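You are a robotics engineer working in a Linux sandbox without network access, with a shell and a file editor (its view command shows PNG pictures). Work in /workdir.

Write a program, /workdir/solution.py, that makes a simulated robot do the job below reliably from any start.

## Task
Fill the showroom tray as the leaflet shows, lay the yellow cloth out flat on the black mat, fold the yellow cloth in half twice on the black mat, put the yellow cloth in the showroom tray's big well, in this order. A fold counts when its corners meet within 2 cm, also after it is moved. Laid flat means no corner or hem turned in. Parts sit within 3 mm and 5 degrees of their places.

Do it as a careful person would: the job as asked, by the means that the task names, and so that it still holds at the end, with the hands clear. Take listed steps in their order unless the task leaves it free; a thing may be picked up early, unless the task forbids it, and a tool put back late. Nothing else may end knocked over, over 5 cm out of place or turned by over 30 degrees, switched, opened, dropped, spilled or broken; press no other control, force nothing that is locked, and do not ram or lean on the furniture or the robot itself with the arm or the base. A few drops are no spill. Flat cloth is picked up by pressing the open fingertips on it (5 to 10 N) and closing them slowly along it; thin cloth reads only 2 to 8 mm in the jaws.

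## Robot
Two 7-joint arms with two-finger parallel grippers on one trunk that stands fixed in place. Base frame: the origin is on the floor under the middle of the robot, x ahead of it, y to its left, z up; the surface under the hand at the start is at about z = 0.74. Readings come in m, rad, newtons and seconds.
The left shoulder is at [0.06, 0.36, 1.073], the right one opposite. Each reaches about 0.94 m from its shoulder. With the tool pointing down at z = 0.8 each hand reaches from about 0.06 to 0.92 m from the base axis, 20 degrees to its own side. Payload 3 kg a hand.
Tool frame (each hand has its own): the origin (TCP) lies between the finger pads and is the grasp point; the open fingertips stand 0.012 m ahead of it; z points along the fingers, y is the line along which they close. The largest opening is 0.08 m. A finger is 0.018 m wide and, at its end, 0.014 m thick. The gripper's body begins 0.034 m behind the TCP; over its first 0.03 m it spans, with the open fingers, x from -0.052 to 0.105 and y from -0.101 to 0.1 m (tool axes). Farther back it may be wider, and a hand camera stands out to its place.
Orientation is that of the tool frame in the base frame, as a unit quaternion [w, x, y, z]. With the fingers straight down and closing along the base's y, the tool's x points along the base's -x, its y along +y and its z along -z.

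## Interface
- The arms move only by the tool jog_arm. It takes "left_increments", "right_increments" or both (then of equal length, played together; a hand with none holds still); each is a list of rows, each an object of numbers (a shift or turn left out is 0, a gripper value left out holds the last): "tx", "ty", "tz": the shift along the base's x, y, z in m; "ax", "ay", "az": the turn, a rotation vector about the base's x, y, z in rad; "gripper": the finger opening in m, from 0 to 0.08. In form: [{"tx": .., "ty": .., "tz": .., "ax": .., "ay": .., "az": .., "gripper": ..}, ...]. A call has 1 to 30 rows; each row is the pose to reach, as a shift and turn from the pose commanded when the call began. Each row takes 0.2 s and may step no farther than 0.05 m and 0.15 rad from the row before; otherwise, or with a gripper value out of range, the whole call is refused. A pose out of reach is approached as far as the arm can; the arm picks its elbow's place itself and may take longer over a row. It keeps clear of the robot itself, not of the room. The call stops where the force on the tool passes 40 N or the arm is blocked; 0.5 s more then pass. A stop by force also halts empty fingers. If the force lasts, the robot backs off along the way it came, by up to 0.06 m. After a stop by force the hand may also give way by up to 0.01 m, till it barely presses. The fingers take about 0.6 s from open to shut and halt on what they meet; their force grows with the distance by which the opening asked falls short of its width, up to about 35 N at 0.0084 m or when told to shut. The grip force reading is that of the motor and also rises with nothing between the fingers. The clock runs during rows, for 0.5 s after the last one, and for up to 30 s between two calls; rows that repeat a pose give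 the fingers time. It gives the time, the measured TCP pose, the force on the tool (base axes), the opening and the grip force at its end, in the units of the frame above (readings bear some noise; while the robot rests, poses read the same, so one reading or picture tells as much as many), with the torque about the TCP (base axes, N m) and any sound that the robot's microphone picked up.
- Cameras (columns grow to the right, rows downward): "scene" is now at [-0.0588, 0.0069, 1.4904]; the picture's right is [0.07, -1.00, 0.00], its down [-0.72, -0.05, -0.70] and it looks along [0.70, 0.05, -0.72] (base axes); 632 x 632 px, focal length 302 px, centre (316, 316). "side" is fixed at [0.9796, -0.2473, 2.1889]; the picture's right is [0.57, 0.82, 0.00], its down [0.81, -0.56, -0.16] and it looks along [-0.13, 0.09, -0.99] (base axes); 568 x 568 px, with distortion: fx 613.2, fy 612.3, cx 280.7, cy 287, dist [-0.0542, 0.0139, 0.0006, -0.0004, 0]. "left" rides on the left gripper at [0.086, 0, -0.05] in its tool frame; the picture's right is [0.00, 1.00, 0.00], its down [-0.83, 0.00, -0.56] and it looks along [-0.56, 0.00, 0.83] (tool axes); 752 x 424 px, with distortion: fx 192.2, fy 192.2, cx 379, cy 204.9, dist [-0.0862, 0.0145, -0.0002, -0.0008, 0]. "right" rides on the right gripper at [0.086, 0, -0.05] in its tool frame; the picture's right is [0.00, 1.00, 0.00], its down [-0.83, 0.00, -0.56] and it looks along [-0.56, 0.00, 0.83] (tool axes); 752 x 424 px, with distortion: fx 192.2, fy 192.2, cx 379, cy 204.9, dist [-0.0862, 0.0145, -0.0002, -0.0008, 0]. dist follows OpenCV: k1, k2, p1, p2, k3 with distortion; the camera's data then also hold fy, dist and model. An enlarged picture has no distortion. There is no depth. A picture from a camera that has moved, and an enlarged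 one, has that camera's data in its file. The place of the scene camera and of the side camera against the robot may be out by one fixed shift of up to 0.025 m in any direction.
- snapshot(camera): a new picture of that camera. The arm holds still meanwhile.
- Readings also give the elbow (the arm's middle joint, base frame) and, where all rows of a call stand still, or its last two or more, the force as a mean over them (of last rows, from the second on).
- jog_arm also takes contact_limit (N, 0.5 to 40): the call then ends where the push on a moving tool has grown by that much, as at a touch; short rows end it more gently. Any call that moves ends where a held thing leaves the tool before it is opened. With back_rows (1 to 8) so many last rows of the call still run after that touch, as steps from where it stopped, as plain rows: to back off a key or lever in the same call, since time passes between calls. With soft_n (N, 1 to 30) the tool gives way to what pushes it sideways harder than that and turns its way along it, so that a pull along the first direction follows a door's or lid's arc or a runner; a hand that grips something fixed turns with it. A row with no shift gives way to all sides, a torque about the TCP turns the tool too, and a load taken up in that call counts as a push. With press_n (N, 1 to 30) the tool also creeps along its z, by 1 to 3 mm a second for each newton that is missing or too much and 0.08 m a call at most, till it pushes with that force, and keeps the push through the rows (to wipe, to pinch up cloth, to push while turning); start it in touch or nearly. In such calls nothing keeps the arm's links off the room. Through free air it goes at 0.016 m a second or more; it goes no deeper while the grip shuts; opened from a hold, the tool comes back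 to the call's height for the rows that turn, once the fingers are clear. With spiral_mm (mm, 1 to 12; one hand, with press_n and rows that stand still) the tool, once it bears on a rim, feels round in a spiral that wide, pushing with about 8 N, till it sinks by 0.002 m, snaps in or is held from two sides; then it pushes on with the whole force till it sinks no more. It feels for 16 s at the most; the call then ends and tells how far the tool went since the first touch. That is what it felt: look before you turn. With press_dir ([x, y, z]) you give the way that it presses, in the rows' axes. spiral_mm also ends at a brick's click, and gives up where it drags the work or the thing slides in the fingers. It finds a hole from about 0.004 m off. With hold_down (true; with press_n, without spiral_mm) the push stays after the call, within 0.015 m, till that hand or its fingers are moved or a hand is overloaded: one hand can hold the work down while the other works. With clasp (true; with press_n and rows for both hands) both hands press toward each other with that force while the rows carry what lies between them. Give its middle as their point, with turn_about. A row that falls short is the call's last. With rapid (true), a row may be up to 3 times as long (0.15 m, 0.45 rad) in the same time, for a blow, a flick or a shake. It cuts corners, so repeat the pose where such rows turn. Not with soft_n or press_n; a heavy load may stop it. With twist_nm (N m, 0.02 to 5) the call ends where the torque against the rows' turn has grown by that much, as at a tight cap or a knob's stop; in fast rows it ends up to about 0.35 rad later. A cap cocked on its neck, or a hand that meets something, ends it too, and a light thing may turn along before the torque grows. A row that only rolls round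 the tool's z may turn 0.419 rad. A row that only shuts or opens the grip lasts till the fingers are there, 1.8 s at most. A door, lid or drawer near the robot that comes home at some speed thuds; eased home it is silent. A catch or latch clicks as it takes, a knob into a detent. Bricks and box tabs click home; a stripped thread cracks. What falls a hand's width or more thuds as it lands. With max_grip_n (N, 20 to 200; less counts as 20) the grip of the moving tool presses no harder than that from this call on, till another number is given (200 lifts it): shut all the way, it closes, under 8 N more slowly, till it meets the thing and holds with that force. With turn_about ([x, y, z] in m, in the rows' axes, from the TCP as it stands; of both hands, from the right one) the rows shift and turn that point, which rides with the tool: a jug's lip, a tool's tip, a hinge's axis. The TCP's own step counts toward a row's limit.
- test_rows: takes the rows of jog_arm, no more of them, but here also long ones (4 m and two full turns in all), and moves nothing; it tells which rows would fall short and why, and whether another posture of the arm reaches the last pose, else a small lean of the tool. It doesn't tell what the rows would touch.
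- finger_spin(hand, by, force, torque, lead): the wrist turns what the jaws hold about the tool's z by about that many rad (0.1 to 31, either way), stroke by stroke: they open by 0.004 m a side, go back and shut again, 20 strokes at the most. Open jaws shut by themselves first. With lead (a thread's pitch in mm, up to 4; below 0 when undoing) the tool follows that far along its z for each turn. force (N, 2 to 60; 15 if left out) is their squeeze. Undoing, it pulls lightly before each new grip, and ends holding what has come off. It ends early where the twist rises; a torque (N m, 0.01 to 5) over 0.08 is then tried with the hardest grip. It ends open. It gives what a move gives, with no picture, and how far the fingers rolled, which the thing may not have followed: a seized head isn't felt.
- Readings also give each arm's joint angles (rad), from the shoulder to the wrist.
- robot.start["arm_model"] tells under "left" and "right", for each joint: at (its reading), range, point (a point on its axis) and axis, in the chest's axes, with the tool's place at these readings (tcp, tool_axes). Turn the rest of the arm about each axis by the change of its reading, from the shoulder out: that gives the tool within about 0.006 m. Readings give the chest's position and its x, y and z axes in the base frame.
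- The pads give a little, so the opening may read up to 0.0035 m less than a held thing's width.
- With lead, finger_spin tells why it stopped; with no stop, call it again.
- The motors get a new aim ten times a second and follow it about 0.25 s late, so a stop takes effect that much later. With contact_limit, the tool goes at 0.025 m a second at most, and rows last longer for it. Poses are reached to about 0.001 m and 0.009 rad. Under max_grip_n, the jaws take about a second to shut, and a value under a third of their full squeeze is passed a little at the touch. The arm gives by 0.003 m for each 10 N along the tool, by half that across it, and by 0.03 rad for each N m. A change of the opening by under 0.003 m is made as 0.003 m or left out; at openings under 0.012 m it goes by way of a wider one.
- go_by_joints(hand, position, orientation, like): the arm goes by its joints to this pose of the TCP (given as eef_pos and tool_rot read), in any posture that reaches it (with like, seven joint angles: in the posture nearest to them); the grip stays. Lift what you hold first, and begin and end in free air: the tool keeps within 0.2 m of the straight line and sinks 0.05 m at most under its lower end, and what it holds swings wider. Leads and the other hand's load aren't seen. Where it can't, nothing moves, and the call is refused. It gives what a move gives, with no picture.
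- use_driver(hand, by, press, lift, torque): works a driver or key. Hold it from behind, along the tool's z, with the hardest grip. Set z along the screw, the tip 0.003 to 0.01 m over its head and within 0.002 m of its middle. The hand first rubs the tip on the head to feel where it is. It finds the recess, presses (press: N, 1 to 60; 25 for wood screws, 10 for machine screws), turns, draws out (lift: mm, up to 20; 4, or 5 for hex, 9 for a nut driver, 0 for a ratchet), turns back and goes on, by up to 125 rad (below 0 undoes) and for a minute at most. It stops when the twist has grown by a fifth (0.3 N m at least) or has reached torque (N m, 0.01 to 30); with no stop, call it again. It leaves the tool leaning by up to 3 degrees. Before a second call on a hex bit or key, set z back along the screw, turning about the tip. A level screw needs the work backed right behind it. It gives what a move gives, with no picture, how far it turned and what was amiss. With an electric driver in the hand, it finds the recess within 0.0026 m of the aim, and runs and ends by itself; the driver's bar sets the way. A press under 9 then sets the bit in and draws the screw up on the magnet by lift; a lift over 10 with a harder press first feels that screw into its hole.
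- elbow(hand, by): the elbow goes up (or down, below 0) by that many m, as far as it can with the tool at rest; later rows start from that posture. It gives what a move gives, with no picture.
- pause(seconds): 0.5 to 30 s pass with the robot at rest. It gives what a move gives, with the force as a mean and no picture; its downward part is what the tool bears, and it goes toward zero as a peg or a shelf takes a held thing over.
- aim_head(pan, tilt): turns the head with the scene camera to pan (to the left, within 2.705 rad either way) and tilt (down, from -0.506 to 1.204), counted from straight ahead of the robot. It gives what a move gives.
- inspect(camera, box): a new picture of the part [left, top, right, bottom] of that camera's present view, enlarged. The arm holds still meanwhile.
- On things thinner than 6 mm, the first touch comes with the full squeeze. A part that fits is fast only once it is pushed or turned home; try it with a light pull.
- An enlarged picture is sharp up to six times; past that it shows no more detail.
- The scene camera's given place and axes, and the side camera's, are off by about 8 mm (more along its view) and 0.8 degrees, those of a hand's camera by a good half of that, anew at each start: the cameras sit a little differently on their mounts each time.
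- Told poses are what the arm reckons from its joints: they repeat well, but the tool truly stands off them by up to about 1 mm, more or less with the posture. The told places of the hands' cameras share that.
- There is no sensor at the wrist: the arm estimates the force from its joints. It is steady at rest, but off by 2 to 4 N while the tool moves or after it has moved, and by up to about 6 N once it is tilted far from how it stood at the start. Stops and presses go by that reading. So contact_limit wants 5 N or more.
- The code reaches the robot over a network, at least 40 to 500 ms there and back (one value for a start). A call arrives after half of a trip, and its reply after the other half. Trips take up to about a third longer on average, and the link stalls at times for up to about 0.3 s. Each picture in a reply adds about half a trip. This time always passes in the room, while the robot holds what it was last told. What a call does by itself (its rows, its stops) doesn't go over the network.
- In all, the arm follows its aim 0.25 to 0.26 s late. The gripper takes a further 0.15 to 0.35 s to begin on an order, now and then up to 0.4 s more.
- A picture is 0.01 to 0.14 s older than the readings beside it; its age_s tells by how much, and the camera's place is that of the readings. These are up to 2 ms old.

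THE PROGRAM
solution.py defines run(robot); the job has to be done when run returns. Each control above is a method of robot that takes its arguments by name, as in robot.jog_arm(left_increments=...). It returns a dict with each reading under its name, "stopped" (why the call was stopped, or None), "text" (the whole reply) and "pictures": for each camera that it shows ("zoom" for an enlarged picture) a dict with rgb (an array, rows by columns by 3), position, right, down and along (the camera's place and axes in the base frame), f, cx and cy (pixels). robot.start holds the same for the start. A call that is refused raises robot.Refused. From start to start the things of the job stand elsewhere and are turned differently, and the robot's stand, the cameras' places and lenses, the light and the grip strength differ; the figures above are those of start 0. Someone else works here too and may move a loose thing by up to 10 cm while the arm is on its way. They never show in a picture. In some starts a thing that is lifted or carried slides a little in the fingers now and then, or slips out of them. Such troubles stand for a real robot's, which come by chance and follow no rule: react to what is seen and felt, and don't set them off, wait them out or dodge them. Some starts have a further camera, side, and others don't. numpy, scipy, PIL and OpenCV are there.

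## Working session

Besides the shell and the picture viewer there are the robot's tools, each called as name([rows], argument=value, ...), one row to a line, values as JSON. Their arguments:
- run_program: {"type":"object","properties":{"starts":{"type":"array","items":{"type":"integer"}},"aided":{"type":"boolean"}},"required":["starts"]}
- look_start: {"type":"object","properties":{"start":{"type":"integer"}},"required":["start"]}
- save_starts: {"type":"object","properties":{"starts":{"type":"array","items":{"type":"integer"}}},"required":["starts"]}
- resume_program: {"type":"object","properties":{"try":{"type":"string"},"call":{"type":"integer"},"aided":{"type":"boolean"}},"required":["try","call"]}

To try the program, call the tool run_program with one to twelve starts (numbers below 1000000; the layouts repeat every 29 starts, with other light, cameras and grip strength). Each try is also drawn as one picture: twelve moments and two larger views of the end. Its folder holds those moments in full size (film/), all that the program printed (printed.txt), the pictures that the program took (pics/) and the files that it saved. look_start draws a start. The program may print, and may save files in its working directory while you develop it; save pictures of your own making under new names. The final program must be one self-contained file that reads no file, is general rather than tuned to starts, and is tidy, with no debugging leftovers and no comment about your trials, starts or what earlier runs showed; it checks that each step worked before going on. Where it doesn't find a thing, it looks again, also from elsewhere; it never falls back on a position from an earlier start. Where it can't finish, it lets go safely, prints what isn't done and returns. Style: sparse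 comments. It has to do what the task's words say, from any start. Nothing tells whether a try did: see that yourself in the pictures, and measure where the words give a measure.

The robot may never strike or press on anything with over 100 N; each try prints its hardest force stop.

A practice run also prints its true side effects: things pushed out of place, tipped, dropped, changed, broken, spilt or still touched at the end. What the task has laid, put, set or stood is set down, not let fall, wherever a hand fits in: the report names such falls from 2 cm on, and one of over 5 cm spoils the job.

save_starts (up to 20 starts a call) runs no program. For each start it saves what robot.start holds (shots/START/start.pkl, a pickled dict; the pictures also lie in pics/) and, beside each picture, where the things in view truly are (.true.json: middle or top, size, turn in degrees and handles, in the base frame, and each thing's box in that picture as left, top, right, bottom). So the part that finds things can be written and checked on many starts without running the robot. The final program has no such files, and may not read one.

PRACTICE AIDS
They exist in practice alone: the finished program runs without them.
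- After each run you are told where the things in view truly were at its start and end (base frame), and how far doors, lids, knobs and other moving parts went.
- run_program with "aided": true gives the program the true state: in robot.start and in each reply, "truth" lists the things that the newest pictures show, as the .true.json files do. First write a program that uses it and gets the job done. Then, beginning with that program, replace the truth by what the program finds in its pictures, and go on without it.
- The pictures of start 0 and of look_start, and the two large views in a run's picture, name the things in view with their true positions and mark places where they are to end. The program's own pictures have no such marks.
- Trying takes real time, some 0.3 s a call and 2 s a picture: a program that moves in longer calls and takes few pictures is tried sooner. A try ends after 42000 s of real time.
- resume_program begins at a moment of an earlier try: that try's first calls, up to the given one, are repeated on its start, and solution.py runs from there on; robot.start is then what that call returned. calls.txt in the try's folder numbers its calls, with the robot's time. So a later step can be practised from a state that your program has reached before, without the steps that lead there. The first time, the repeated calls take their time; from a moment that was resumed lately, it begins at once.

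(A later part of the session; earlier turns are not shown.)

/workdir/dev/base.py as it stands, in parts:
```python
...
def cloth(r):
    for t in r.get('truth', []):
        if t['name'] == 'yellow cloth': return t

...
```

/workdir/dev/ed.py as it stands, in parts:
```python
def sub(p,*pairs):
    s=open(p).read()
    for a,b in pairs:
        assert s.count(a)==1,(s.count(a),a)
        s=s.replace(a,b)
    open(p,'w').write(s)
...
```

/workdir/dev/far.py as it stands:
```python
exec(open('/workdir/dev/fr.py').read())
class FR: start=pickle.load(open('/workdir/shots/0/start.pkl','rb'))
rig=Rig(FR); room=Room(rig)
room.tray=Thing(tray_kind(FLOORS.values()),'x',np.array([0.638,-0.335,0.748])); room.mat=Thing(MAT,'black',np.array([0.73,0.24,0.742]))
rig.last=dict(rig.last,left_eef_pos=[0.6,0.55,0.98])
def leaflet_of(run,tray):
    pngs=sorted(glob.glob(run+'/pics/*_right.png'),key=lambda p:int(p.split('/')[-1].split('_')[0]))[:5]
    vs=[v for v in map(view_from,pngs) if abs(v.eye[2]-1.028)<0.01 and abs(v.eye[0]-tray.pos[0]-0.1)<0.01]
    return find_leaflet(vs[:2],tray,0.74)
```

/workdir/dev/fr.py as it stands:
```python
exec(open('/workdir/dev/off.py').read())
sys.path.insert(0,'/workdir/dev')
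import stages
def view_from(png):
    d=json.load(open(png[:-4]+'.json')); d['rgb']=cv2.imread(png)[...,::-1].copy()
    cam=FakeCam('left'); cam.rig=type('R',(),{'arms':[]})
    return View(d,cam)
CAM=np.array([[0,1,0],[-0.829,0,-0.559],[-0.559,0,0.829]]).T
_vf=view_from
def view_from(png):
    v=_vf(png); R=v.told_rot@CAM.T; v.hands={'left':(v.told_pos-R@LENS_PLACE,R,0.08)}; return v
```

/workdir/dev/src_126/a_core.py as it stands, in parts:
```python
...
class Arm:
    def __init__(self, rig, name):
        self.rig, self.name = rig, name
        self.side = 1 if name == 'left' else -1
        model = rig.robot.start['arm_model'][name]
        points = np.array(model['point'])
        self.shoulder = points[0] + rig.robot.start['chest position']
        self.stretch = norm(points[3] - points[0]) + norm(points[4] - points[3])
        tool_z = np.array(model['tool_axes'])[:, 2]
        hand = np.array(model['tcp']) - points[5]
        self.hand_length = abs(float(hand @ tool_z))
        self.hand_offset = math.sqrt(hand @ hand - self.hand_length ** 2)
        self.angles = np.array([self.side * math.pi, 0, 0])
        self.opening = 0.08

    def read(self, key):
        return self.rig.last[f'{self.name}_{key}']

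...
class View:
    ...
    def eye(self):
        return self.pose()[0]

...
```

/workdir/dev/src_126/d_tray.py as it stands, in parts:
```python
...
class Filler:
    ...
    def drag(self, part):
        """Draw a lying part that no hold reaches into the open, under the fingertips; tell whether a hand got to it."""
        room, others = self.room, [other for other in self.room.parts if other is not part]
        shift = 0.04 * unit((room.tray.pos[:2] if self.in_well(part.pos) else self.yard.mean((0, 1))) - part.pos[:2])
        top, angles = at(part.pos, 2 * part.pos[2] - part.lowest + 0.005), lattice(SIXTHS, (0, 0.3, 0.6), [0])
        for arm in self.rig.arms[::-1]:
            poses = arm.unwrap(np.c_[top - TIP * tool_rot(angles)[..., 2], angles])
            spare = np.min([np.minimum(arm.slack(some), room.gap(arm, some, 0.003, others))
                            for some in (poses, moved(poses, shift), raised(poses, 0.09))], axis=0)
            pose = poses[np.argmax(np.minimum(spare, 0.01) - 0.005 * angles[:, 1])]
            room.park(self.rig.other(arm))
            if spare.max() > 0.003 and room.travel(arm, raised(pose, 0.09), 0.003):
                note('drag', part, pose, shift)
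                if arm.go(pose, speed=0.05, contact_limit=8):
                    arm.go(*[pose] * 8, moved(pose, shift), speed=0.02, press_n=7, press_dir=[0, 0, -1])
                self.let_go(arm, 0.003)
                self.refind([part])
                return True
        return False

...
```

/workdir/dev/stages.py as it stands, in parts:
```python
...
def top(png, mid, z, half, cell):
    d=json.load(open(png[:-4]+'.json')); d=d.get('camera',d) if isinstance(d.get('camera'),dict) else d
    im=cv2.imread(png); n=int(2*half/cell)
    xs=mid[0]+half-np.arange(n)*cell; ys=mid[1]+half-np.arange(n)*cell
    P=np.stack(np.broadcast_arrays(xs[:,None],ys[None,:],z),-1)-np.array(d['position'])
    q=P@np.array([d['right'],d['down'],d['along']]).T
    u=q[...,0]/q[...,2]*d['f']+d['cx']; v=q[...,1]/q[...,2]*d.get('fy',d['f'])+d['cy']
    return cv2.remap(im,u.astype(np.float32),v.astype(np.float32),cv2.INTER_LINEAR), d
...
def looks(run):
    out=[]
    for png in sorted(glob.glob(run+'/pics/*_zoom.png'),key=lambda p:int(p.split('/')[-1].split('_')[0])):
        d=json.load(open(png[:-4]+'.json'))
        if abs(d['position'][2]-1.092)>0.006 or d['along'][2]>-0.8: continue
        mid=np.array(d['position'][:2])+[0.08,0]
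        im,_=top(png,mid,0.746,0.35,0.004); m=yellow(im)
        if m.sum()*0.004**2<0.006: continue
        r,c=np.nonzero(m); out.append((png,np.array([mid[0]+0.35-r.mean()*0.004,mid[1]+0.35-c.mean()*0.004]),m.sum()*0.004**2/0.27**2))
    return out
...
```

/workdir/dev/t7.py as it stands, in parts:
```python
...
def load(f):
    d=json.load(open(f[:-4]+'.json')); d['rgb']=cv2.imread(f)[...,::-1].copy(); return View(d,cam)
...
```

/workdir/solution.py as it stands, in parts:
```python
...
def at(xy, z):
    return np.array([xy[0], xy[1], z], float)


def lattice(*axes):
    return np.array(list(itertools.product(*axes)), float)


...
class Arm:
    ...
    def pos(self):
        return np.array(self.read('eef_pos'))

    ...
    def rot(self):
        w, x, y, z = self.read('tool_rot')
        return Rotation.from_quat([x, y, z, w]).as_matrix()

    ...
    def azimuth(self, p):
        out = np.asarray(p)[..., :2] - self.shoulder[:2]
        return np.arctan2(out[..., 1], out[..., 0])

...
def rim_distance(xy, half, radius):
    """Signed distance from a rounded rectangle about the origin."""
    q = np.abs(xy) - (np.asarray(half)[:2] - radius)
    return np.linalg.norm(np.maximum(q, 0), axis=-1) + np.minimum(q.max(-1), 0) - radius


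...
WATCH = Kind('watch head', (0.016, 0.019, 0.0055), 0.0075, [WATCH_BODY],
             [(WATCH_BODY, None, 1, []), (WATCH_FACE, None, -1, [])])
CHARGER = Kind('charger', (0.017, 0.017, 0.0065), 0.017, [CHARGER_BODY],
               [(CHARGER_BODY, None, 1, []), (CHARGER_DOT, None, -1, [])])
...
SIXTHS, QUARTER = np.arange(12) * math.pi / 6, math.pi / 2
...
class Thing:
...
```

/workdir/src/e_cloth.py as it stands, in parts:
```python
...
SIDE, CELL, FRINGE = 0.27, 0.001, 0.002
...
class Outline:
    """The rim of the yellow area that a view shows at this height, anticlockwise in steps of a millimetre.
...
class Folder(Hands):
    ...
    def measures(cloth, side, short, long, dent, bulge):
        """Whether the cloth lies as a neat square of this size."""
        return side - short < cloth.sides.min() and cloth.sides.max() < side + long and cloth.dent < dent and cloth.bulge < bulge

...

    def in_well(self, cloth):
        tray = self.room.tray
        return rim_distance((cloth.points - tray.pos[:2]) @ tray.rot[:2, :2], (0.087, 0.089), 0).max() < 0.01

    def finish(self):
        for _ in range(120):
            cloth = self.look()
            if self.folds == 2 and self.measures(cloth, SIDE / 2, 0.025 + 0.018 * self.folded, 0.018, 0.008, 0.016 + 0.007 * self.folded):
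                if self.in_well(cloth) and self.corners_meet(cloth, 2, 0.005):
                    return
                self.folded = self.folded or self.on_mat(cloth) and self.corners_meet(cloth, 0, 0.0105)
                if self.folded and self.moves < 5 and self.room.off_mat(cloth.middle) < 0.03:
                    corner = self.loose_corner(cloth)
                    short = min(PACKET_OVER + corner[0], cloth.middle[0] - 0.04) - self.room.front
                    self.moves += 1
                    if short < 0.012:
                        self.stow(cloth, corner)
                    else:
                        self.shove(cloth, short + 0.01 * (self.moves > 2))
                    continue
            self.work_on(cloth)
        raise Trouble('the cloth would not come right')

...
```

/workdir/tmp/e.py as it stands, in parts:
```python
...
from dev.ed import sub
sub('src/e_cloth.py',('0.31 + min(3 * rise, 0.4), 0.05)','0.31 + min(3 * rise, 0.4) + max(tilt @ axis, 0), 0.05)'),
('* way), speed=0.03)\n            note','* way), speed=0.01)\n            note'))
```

View /tmp/s3.png

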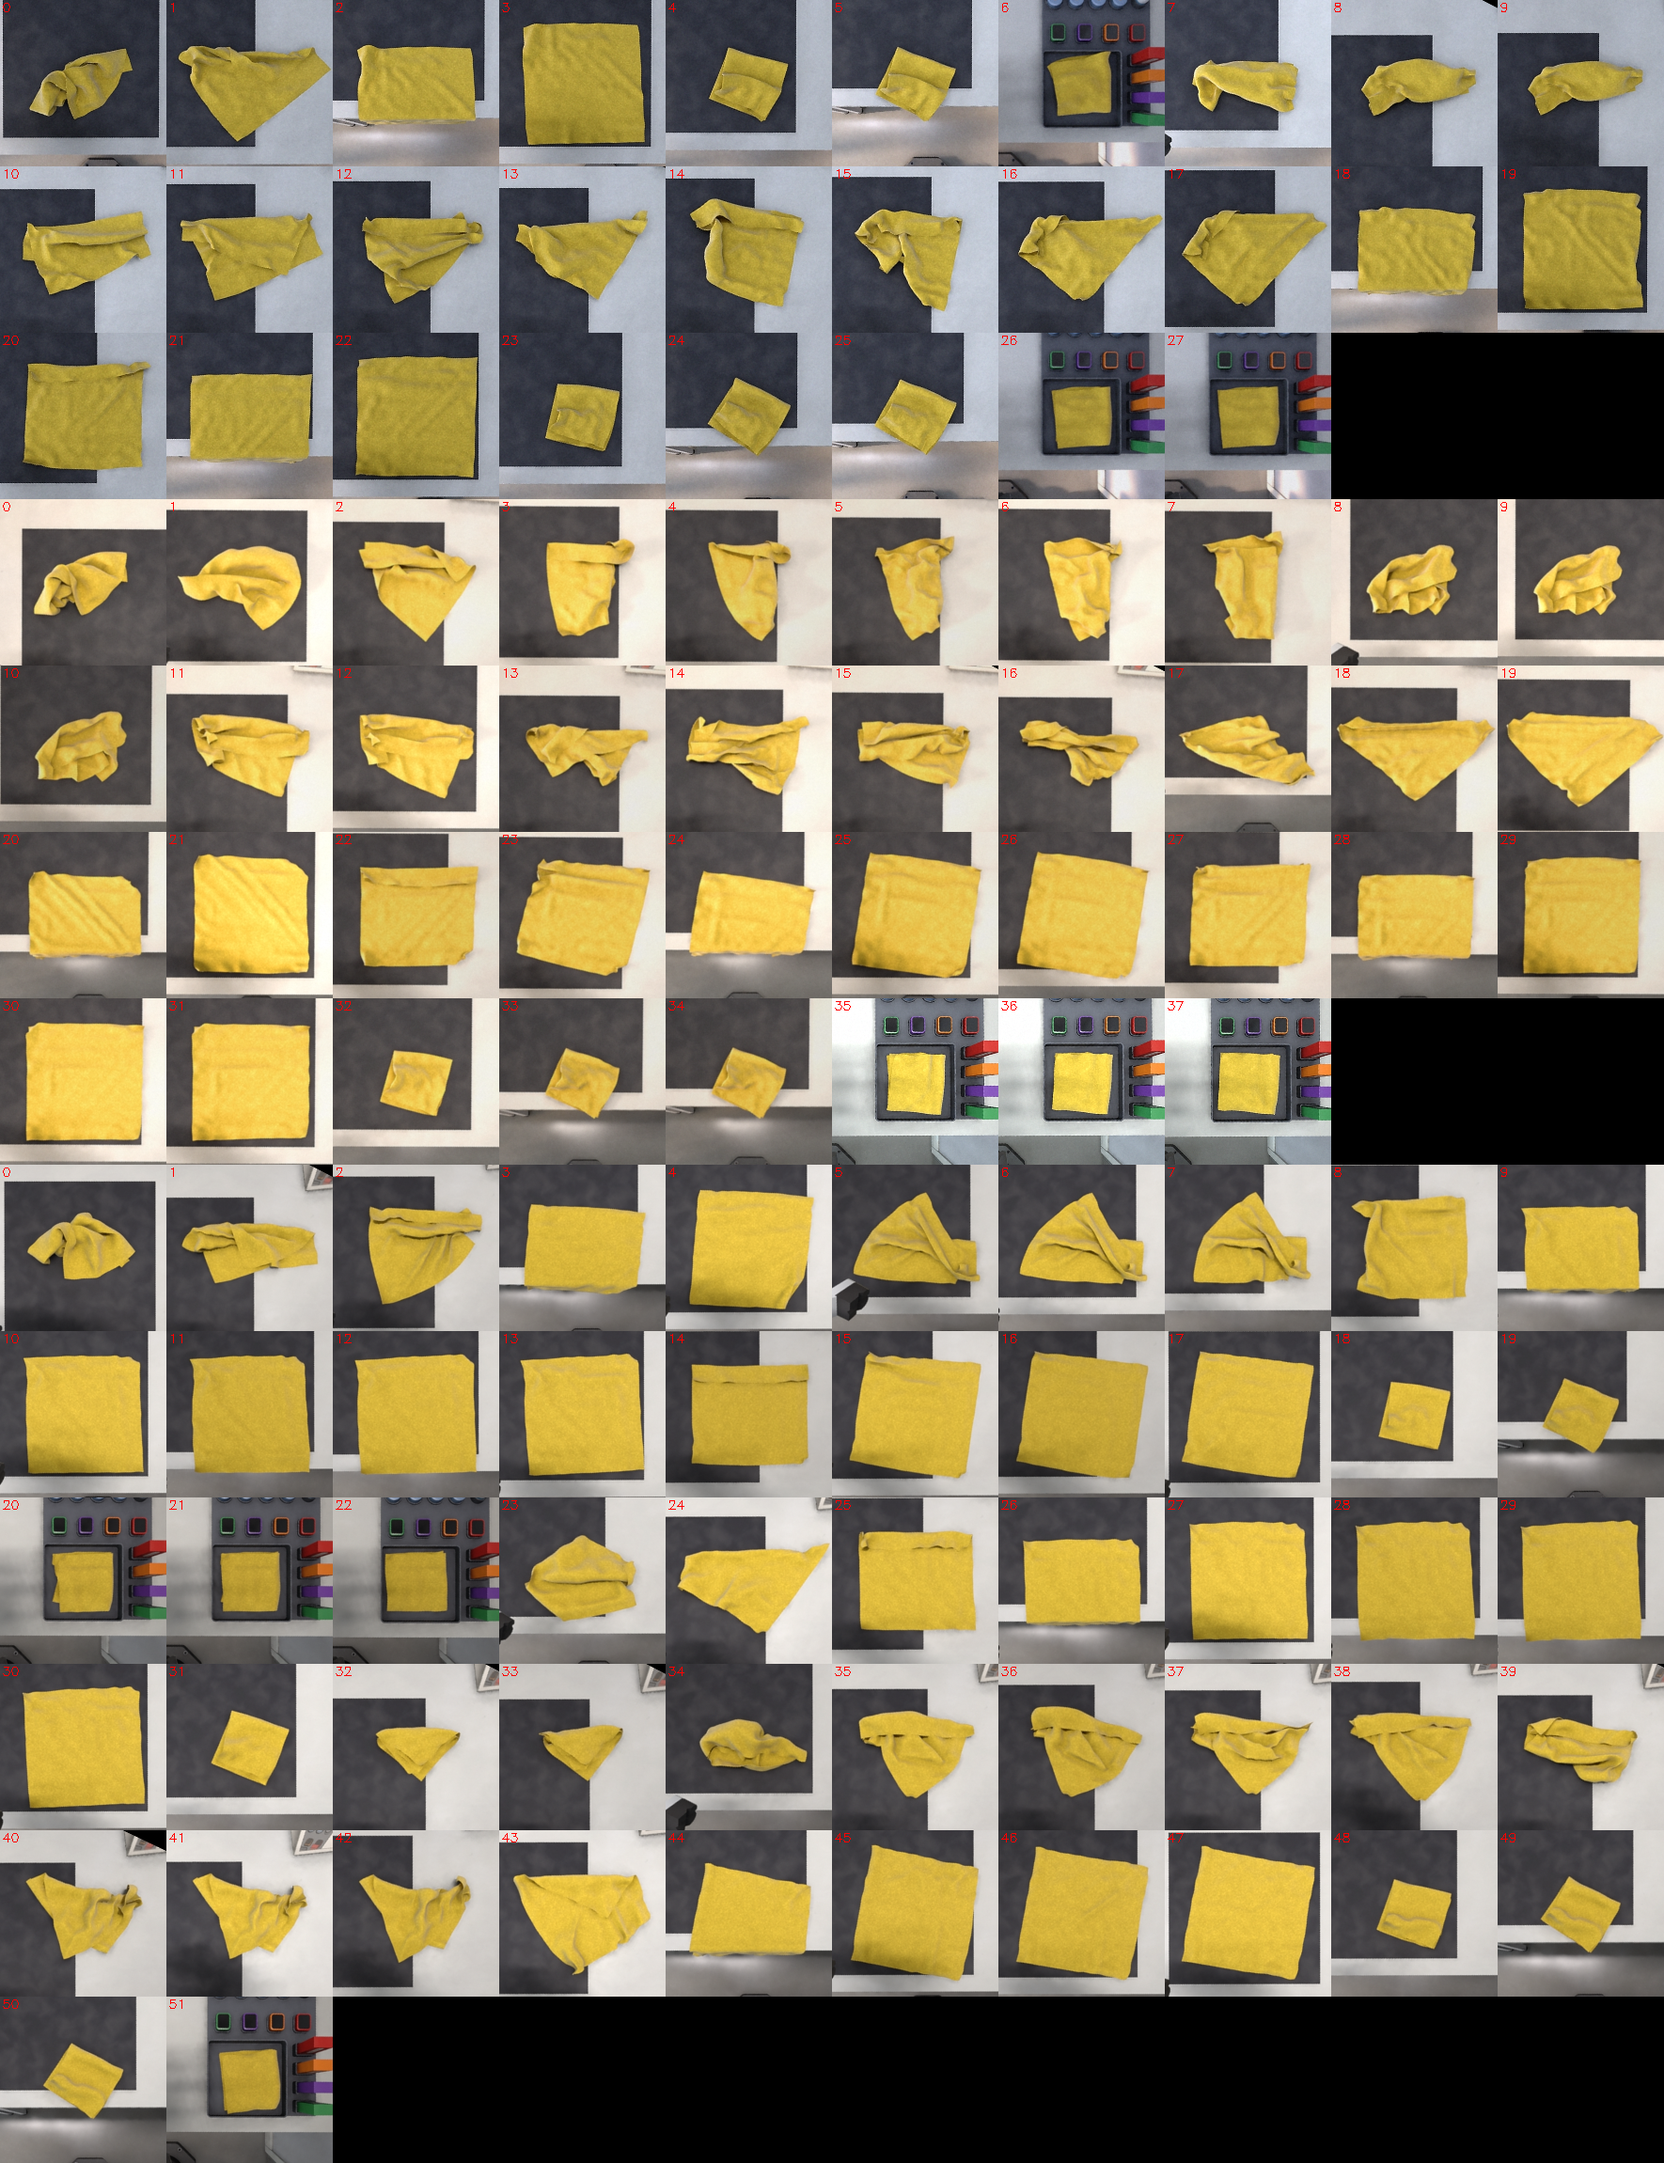

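View /tmp/st126.png

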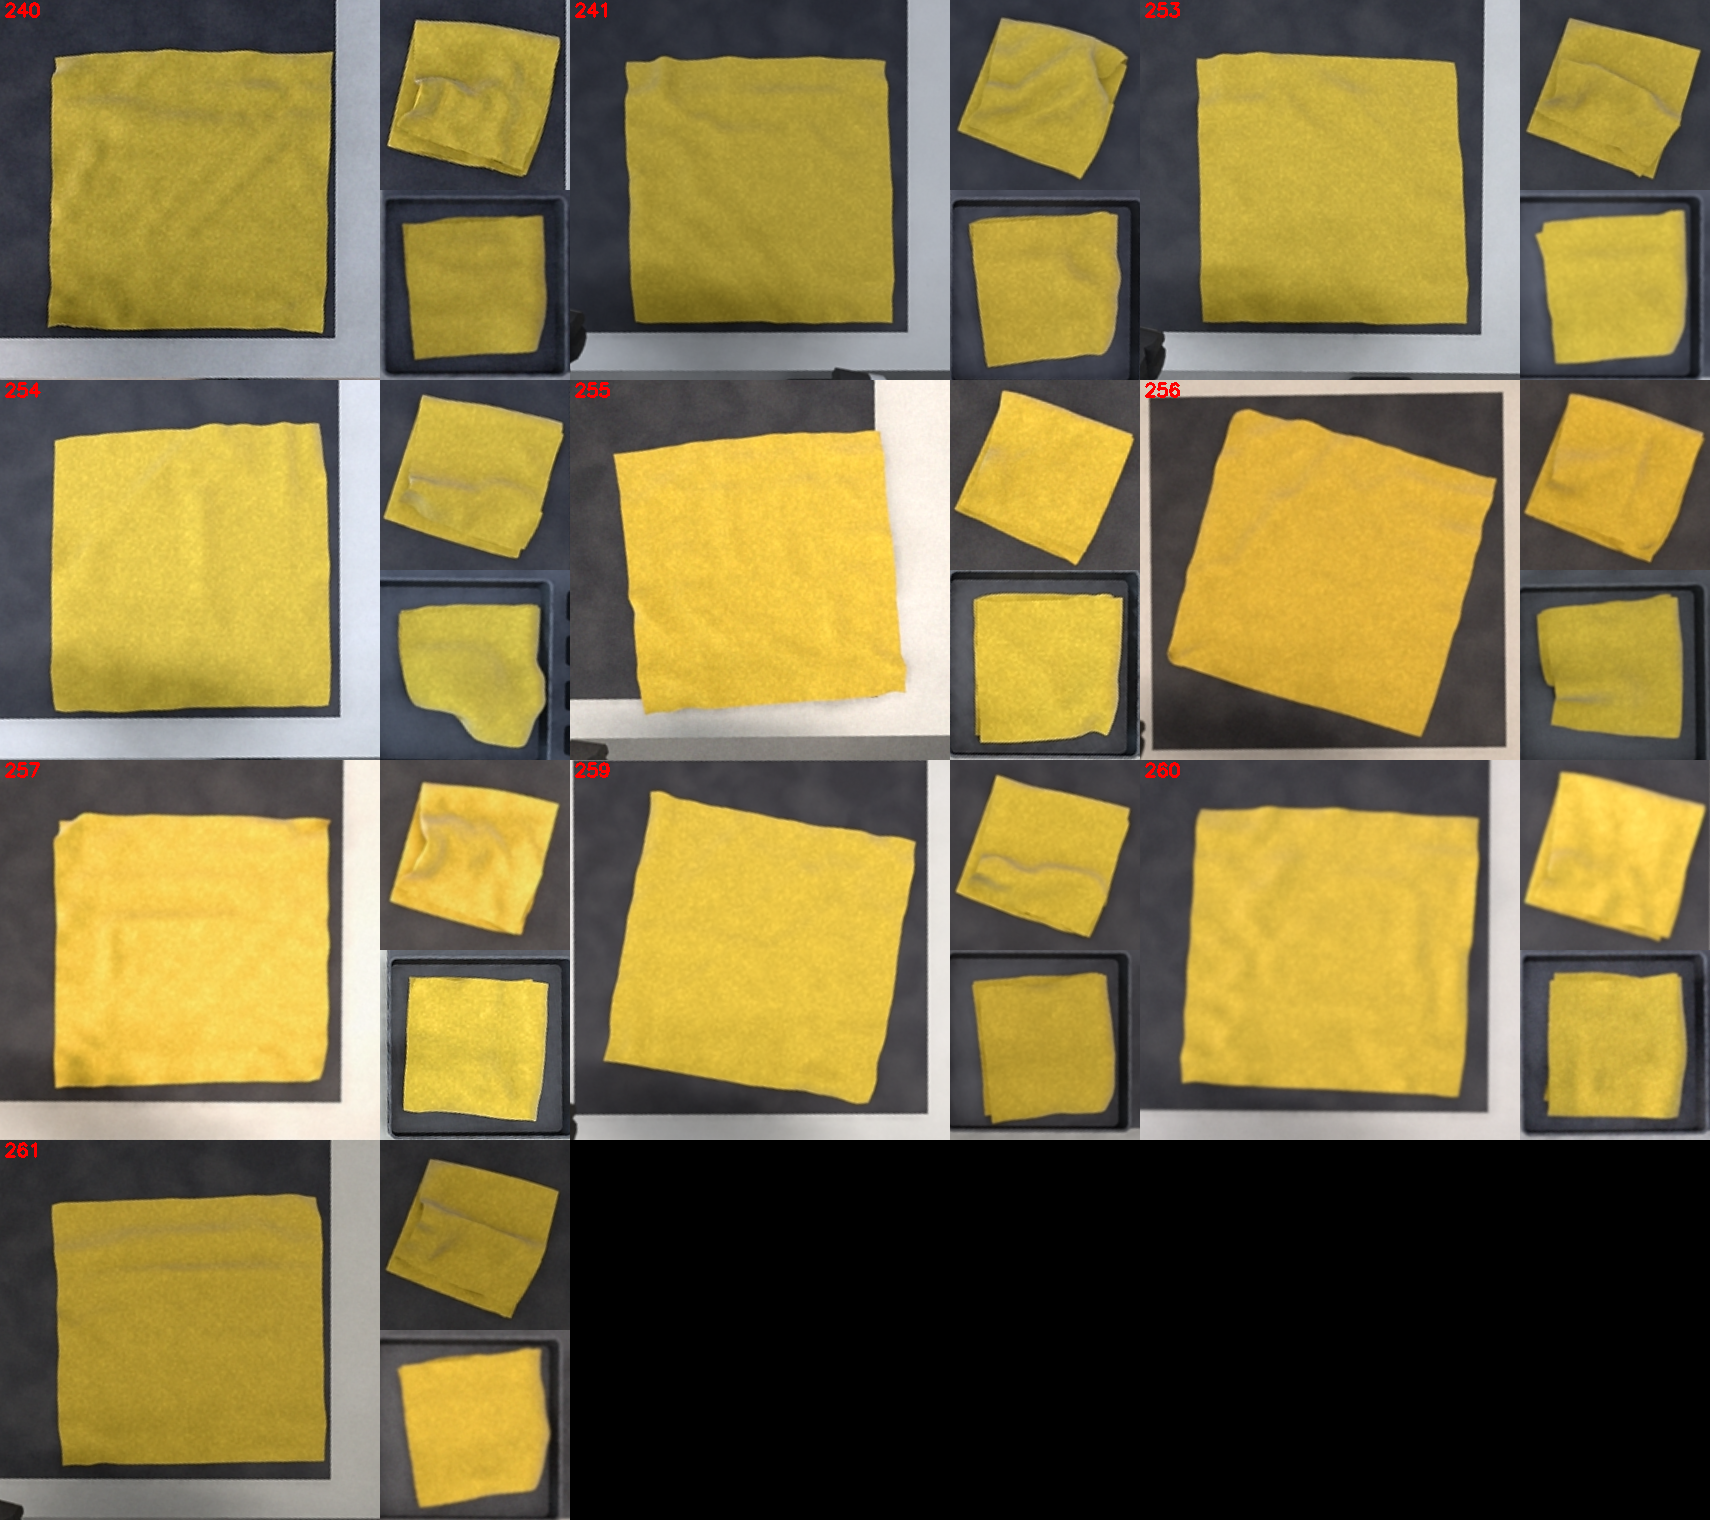

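```bash
cd /workdir; cat > /tmp/w1.py <<'E'
exec(open('/workdir/dev/fr.py').read())
rows=[]
for run in sorted(glob.glob('runs/1[12][0-9]_*')):
    for png in sorted(glob.glob(run+'/pics/*_zoom.png'),key=lambda p:int(p.split('/')[-1].split('_')[0])):
        d=json.load(open(png[:-4]+'.json'))
        if abs(d['position'][2]-1.092)>0.006 or d['along'][2]>-0.8 or d['position'][1]>-0.1: continue
        v=_vf(png); c=Outline(v,0.752,v.eye[:2]+[0.03,-0.09])
        if c.found and c.area<0.35*SIDE**2 and c.middle[1]<-0.2:
            ok=Folder.measures(c,SIDE/2,0.043,0.018,0.008,0.023)
            rows.append((c.area/SIDE**2,run[5:],png,c,ok))
rows.sort(key=lambda r:r[0]); T=[]
for a,run,png,c,ok in rows[:18]:
    print(run,png.split('/')[-1],'%.3f'%a,(c.sides*1000).round(),round(c.dent*1000),round(c.bulge*1000),ok)
    t=stages.top(png,c.middle,0.75,0.1,0.001)[0]; cv2.putText(t,run[-3:]+' %.3f %s'%(a,ok),(2,14),0,0.5,(0,0,255),1); T.append(t)
print(len(rows),np.percentile([r[0] for r in rows],[10,25,50,75]))
cv2.imwrite('/tmp/wells.png',np.vstack([np.hstack(T[i:i+6]) for i in (0,6,12)]))
E
python3 /tmp/w1.py
```

```text
119_start201 571_zoom.png 0.222 [140. 135. 109. 108.] 11 8 False
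126_start254 599_zoom.png 0.224 [139. 134.  87. 120.] 4 18 False
126_start254 585_zoom.png 0.226 [138. 137.  89. 117.] 6 18 False
121_start221 605_zoom.png 0.240 [132. 132. 126. 115.] 1 10 True
122_start226 599_zoom.png 0.240 [139. 140. 106. 127.] 2 9 True
121_start217 525_zoom.png 0.241 [127. 135. 131. 114.] 8 16 False
121_start214 820_zoom.png 0.241 [130. 132. 121. 124.] 0 10 True
126_start240 468_zoom.png 0.242 [137. 147. 117. 120.] 4 9 True
126_start256 752_zoom.png 0.242 [136. 134. 110. 128.] 7 7 True
119_start199 893_zoom.png 0.242 [134. 138. 127. 110.] 3 14 True
126_start257 1028_zoom.png 0.243 [137. 132. 125. 124.] 3 7 True
126_start256 767_zoom.png 0.244 [138. 138. 110. 127.] 6 6 True
126_start240 901_zoom.png 0.245 [132. 133. 133. 119.] 0 6 True
121_start215 584_zoom.png 0.245 [133. 144. 106. 123.] 5 14 True
122_start233 1071_zoom.png 0.245 [141. 133. 119. 124.] 2 10 True
122_start233 756_zoom.png 0.246 [143. 132. 121. 118.] 1 10 True
122_start225 552_zoom.png 0.246 [139. 139. 116. 118.] 4 12 True
122_start227 742_zoom.png 0.246 [137. 140. 132. 104.] 4 15 True
99 [0.2433 0.2528 0.2613 0.2736]
```

View /tmp/wells.png

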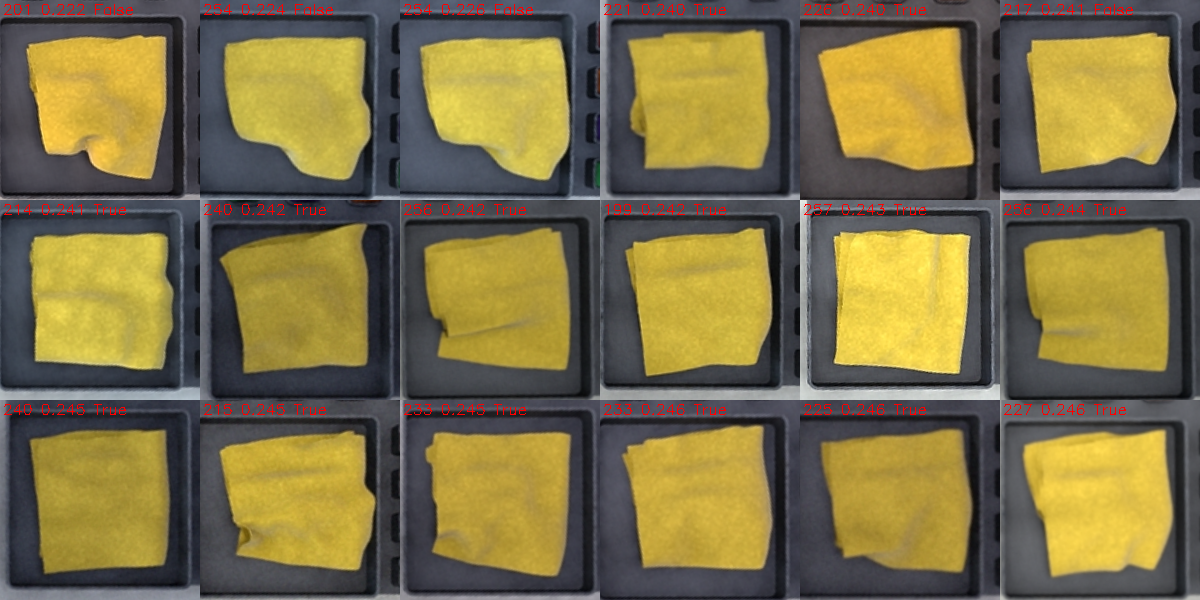

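```bash
cd /workdir; python3 - <<'E'
import sys; sys.path.insert(0,'dev')
from ed import sub
sub('src/e_cloth.py',
("""    def in_well(self, cloth):
        tray = self.room.tray
        return rim_distance((cloth.points - tray.pos[:2]) @ tray.rot[:2, :2], (0.087, 0.089), 0).max() < 0.01
""","""    def in_well(self, cloth):
        \"\"\"Whether the packet lies in the big well, with no corner of it tucked under.\"\"\"
        points = (cloth.points - self.room.tray.pos[:2]) @ self.room.tray.rot[:2, :2]
        return rim_distance(points, (0.087, 0.089), 0).max() < 0.01 and cloth.sides.min() > 0.099
"""),
("""            if self.folds == 2 and self.measures(cloth, SIDE / 2, 0.025 + 0.018 * self.folded, 0.018, 0.008, 0.016 + 0.007 * self.folded):
""","""            play = (0.043, 0.018, 0.01, 0.023) if self.folded else (0.025, 0.018, 0.008, 0.016)
            if self.folds == 2 and self.measures(cloth, SIDE / 2, *play):
"""))
sub('src/d_tray.py',
("""        top, angles = at(part.pos, 2 * part.pos[2] - part.lowest + 0.005), lattice(SIXTHS, (0, 0.3, 0.6), [0])
        for arm in self.rig.arms[::-1]:
""","""        top = at(part.pos, 2 * part.pos[2] - part.lowest + 0.005)
        for arm in self.rig.arms[::-1]:
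            angles = lattice(arm.azimuth(top) + SIXTHS, (0, 0.3, 0.6, 0.75), [0])
"""))
E
cat > /tmp/g2.py <<'E'
exec(open('/workdir/dev/far.py').read())
note=lambda *a:None
room.leaflet=leaflet_of('runs/126_start258',room.tray)
for x in (0.9,0.92,0.935,0.96):
    part=Thing(WATCH,'purple',np.array([x,-0.185,0.7455]),0.9)
    room.parts=[part]+[Thing(CHARGER,'blue',np.array([a,b,0.746])) for a,b in ((0.55,0),(0.6,-0.2),(0.8,0.02))]
    got=[]; room.park=lambda arm:None; room.travel=lambda arm,pose,o:got.append((arm.name,pose))
    Filler(room).drag(part); print(x,got)
F=Folder(room)
for png in ('runs/126_start254/pics/585_zoom.png','runs/126_start256/pics/752_zoom.png'):
    v=_vf(png); c=Outline(v,0.752,v.eye[:2]+[0.03,-0.09]); room.tray.pos[1]=-0.335 if '254' in png else -0.435; print(F.in_well(c))
E
python3 /tmp/g2.py; python3 dev/final.py && python3 dev/lint.py; cp solution.py dev/solution_127.py; rm -rf dev/src_127; cp -r src dev/src_127
```

```text
0.9 [('right', array([ 0.8934, -0.1864,  0.8559,  0.2055,  0.6   ,  0.    ]))]
0.92 [('right', array([ 0.9134, -0.1864,  0.8559,  0.2009,  0.6   ,  0.    ]))]
0.935 [('right', array([ 0.927 , -0.1866,  0.8548,  0.1975,  0.75  ,  0.    ]))]
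0.96 []
False
True
2417 lines
173         self.rig.note(reply)
189         self.note(robot.start)
194     def note(self, reply):
204         return self.note(self.robot.jog_arm(**{f'{a.name}_increments': r for a, r in rows.items()}, **options))
207         self.note(self.robot.pause(seconds=seconds))
213                 self.note(self.robot.elbow(hand=arm.name, by=0.25))
2415         print(f"Not done: {'; '.join(left)} ({trouble})")
2416 lines; longest 139
```

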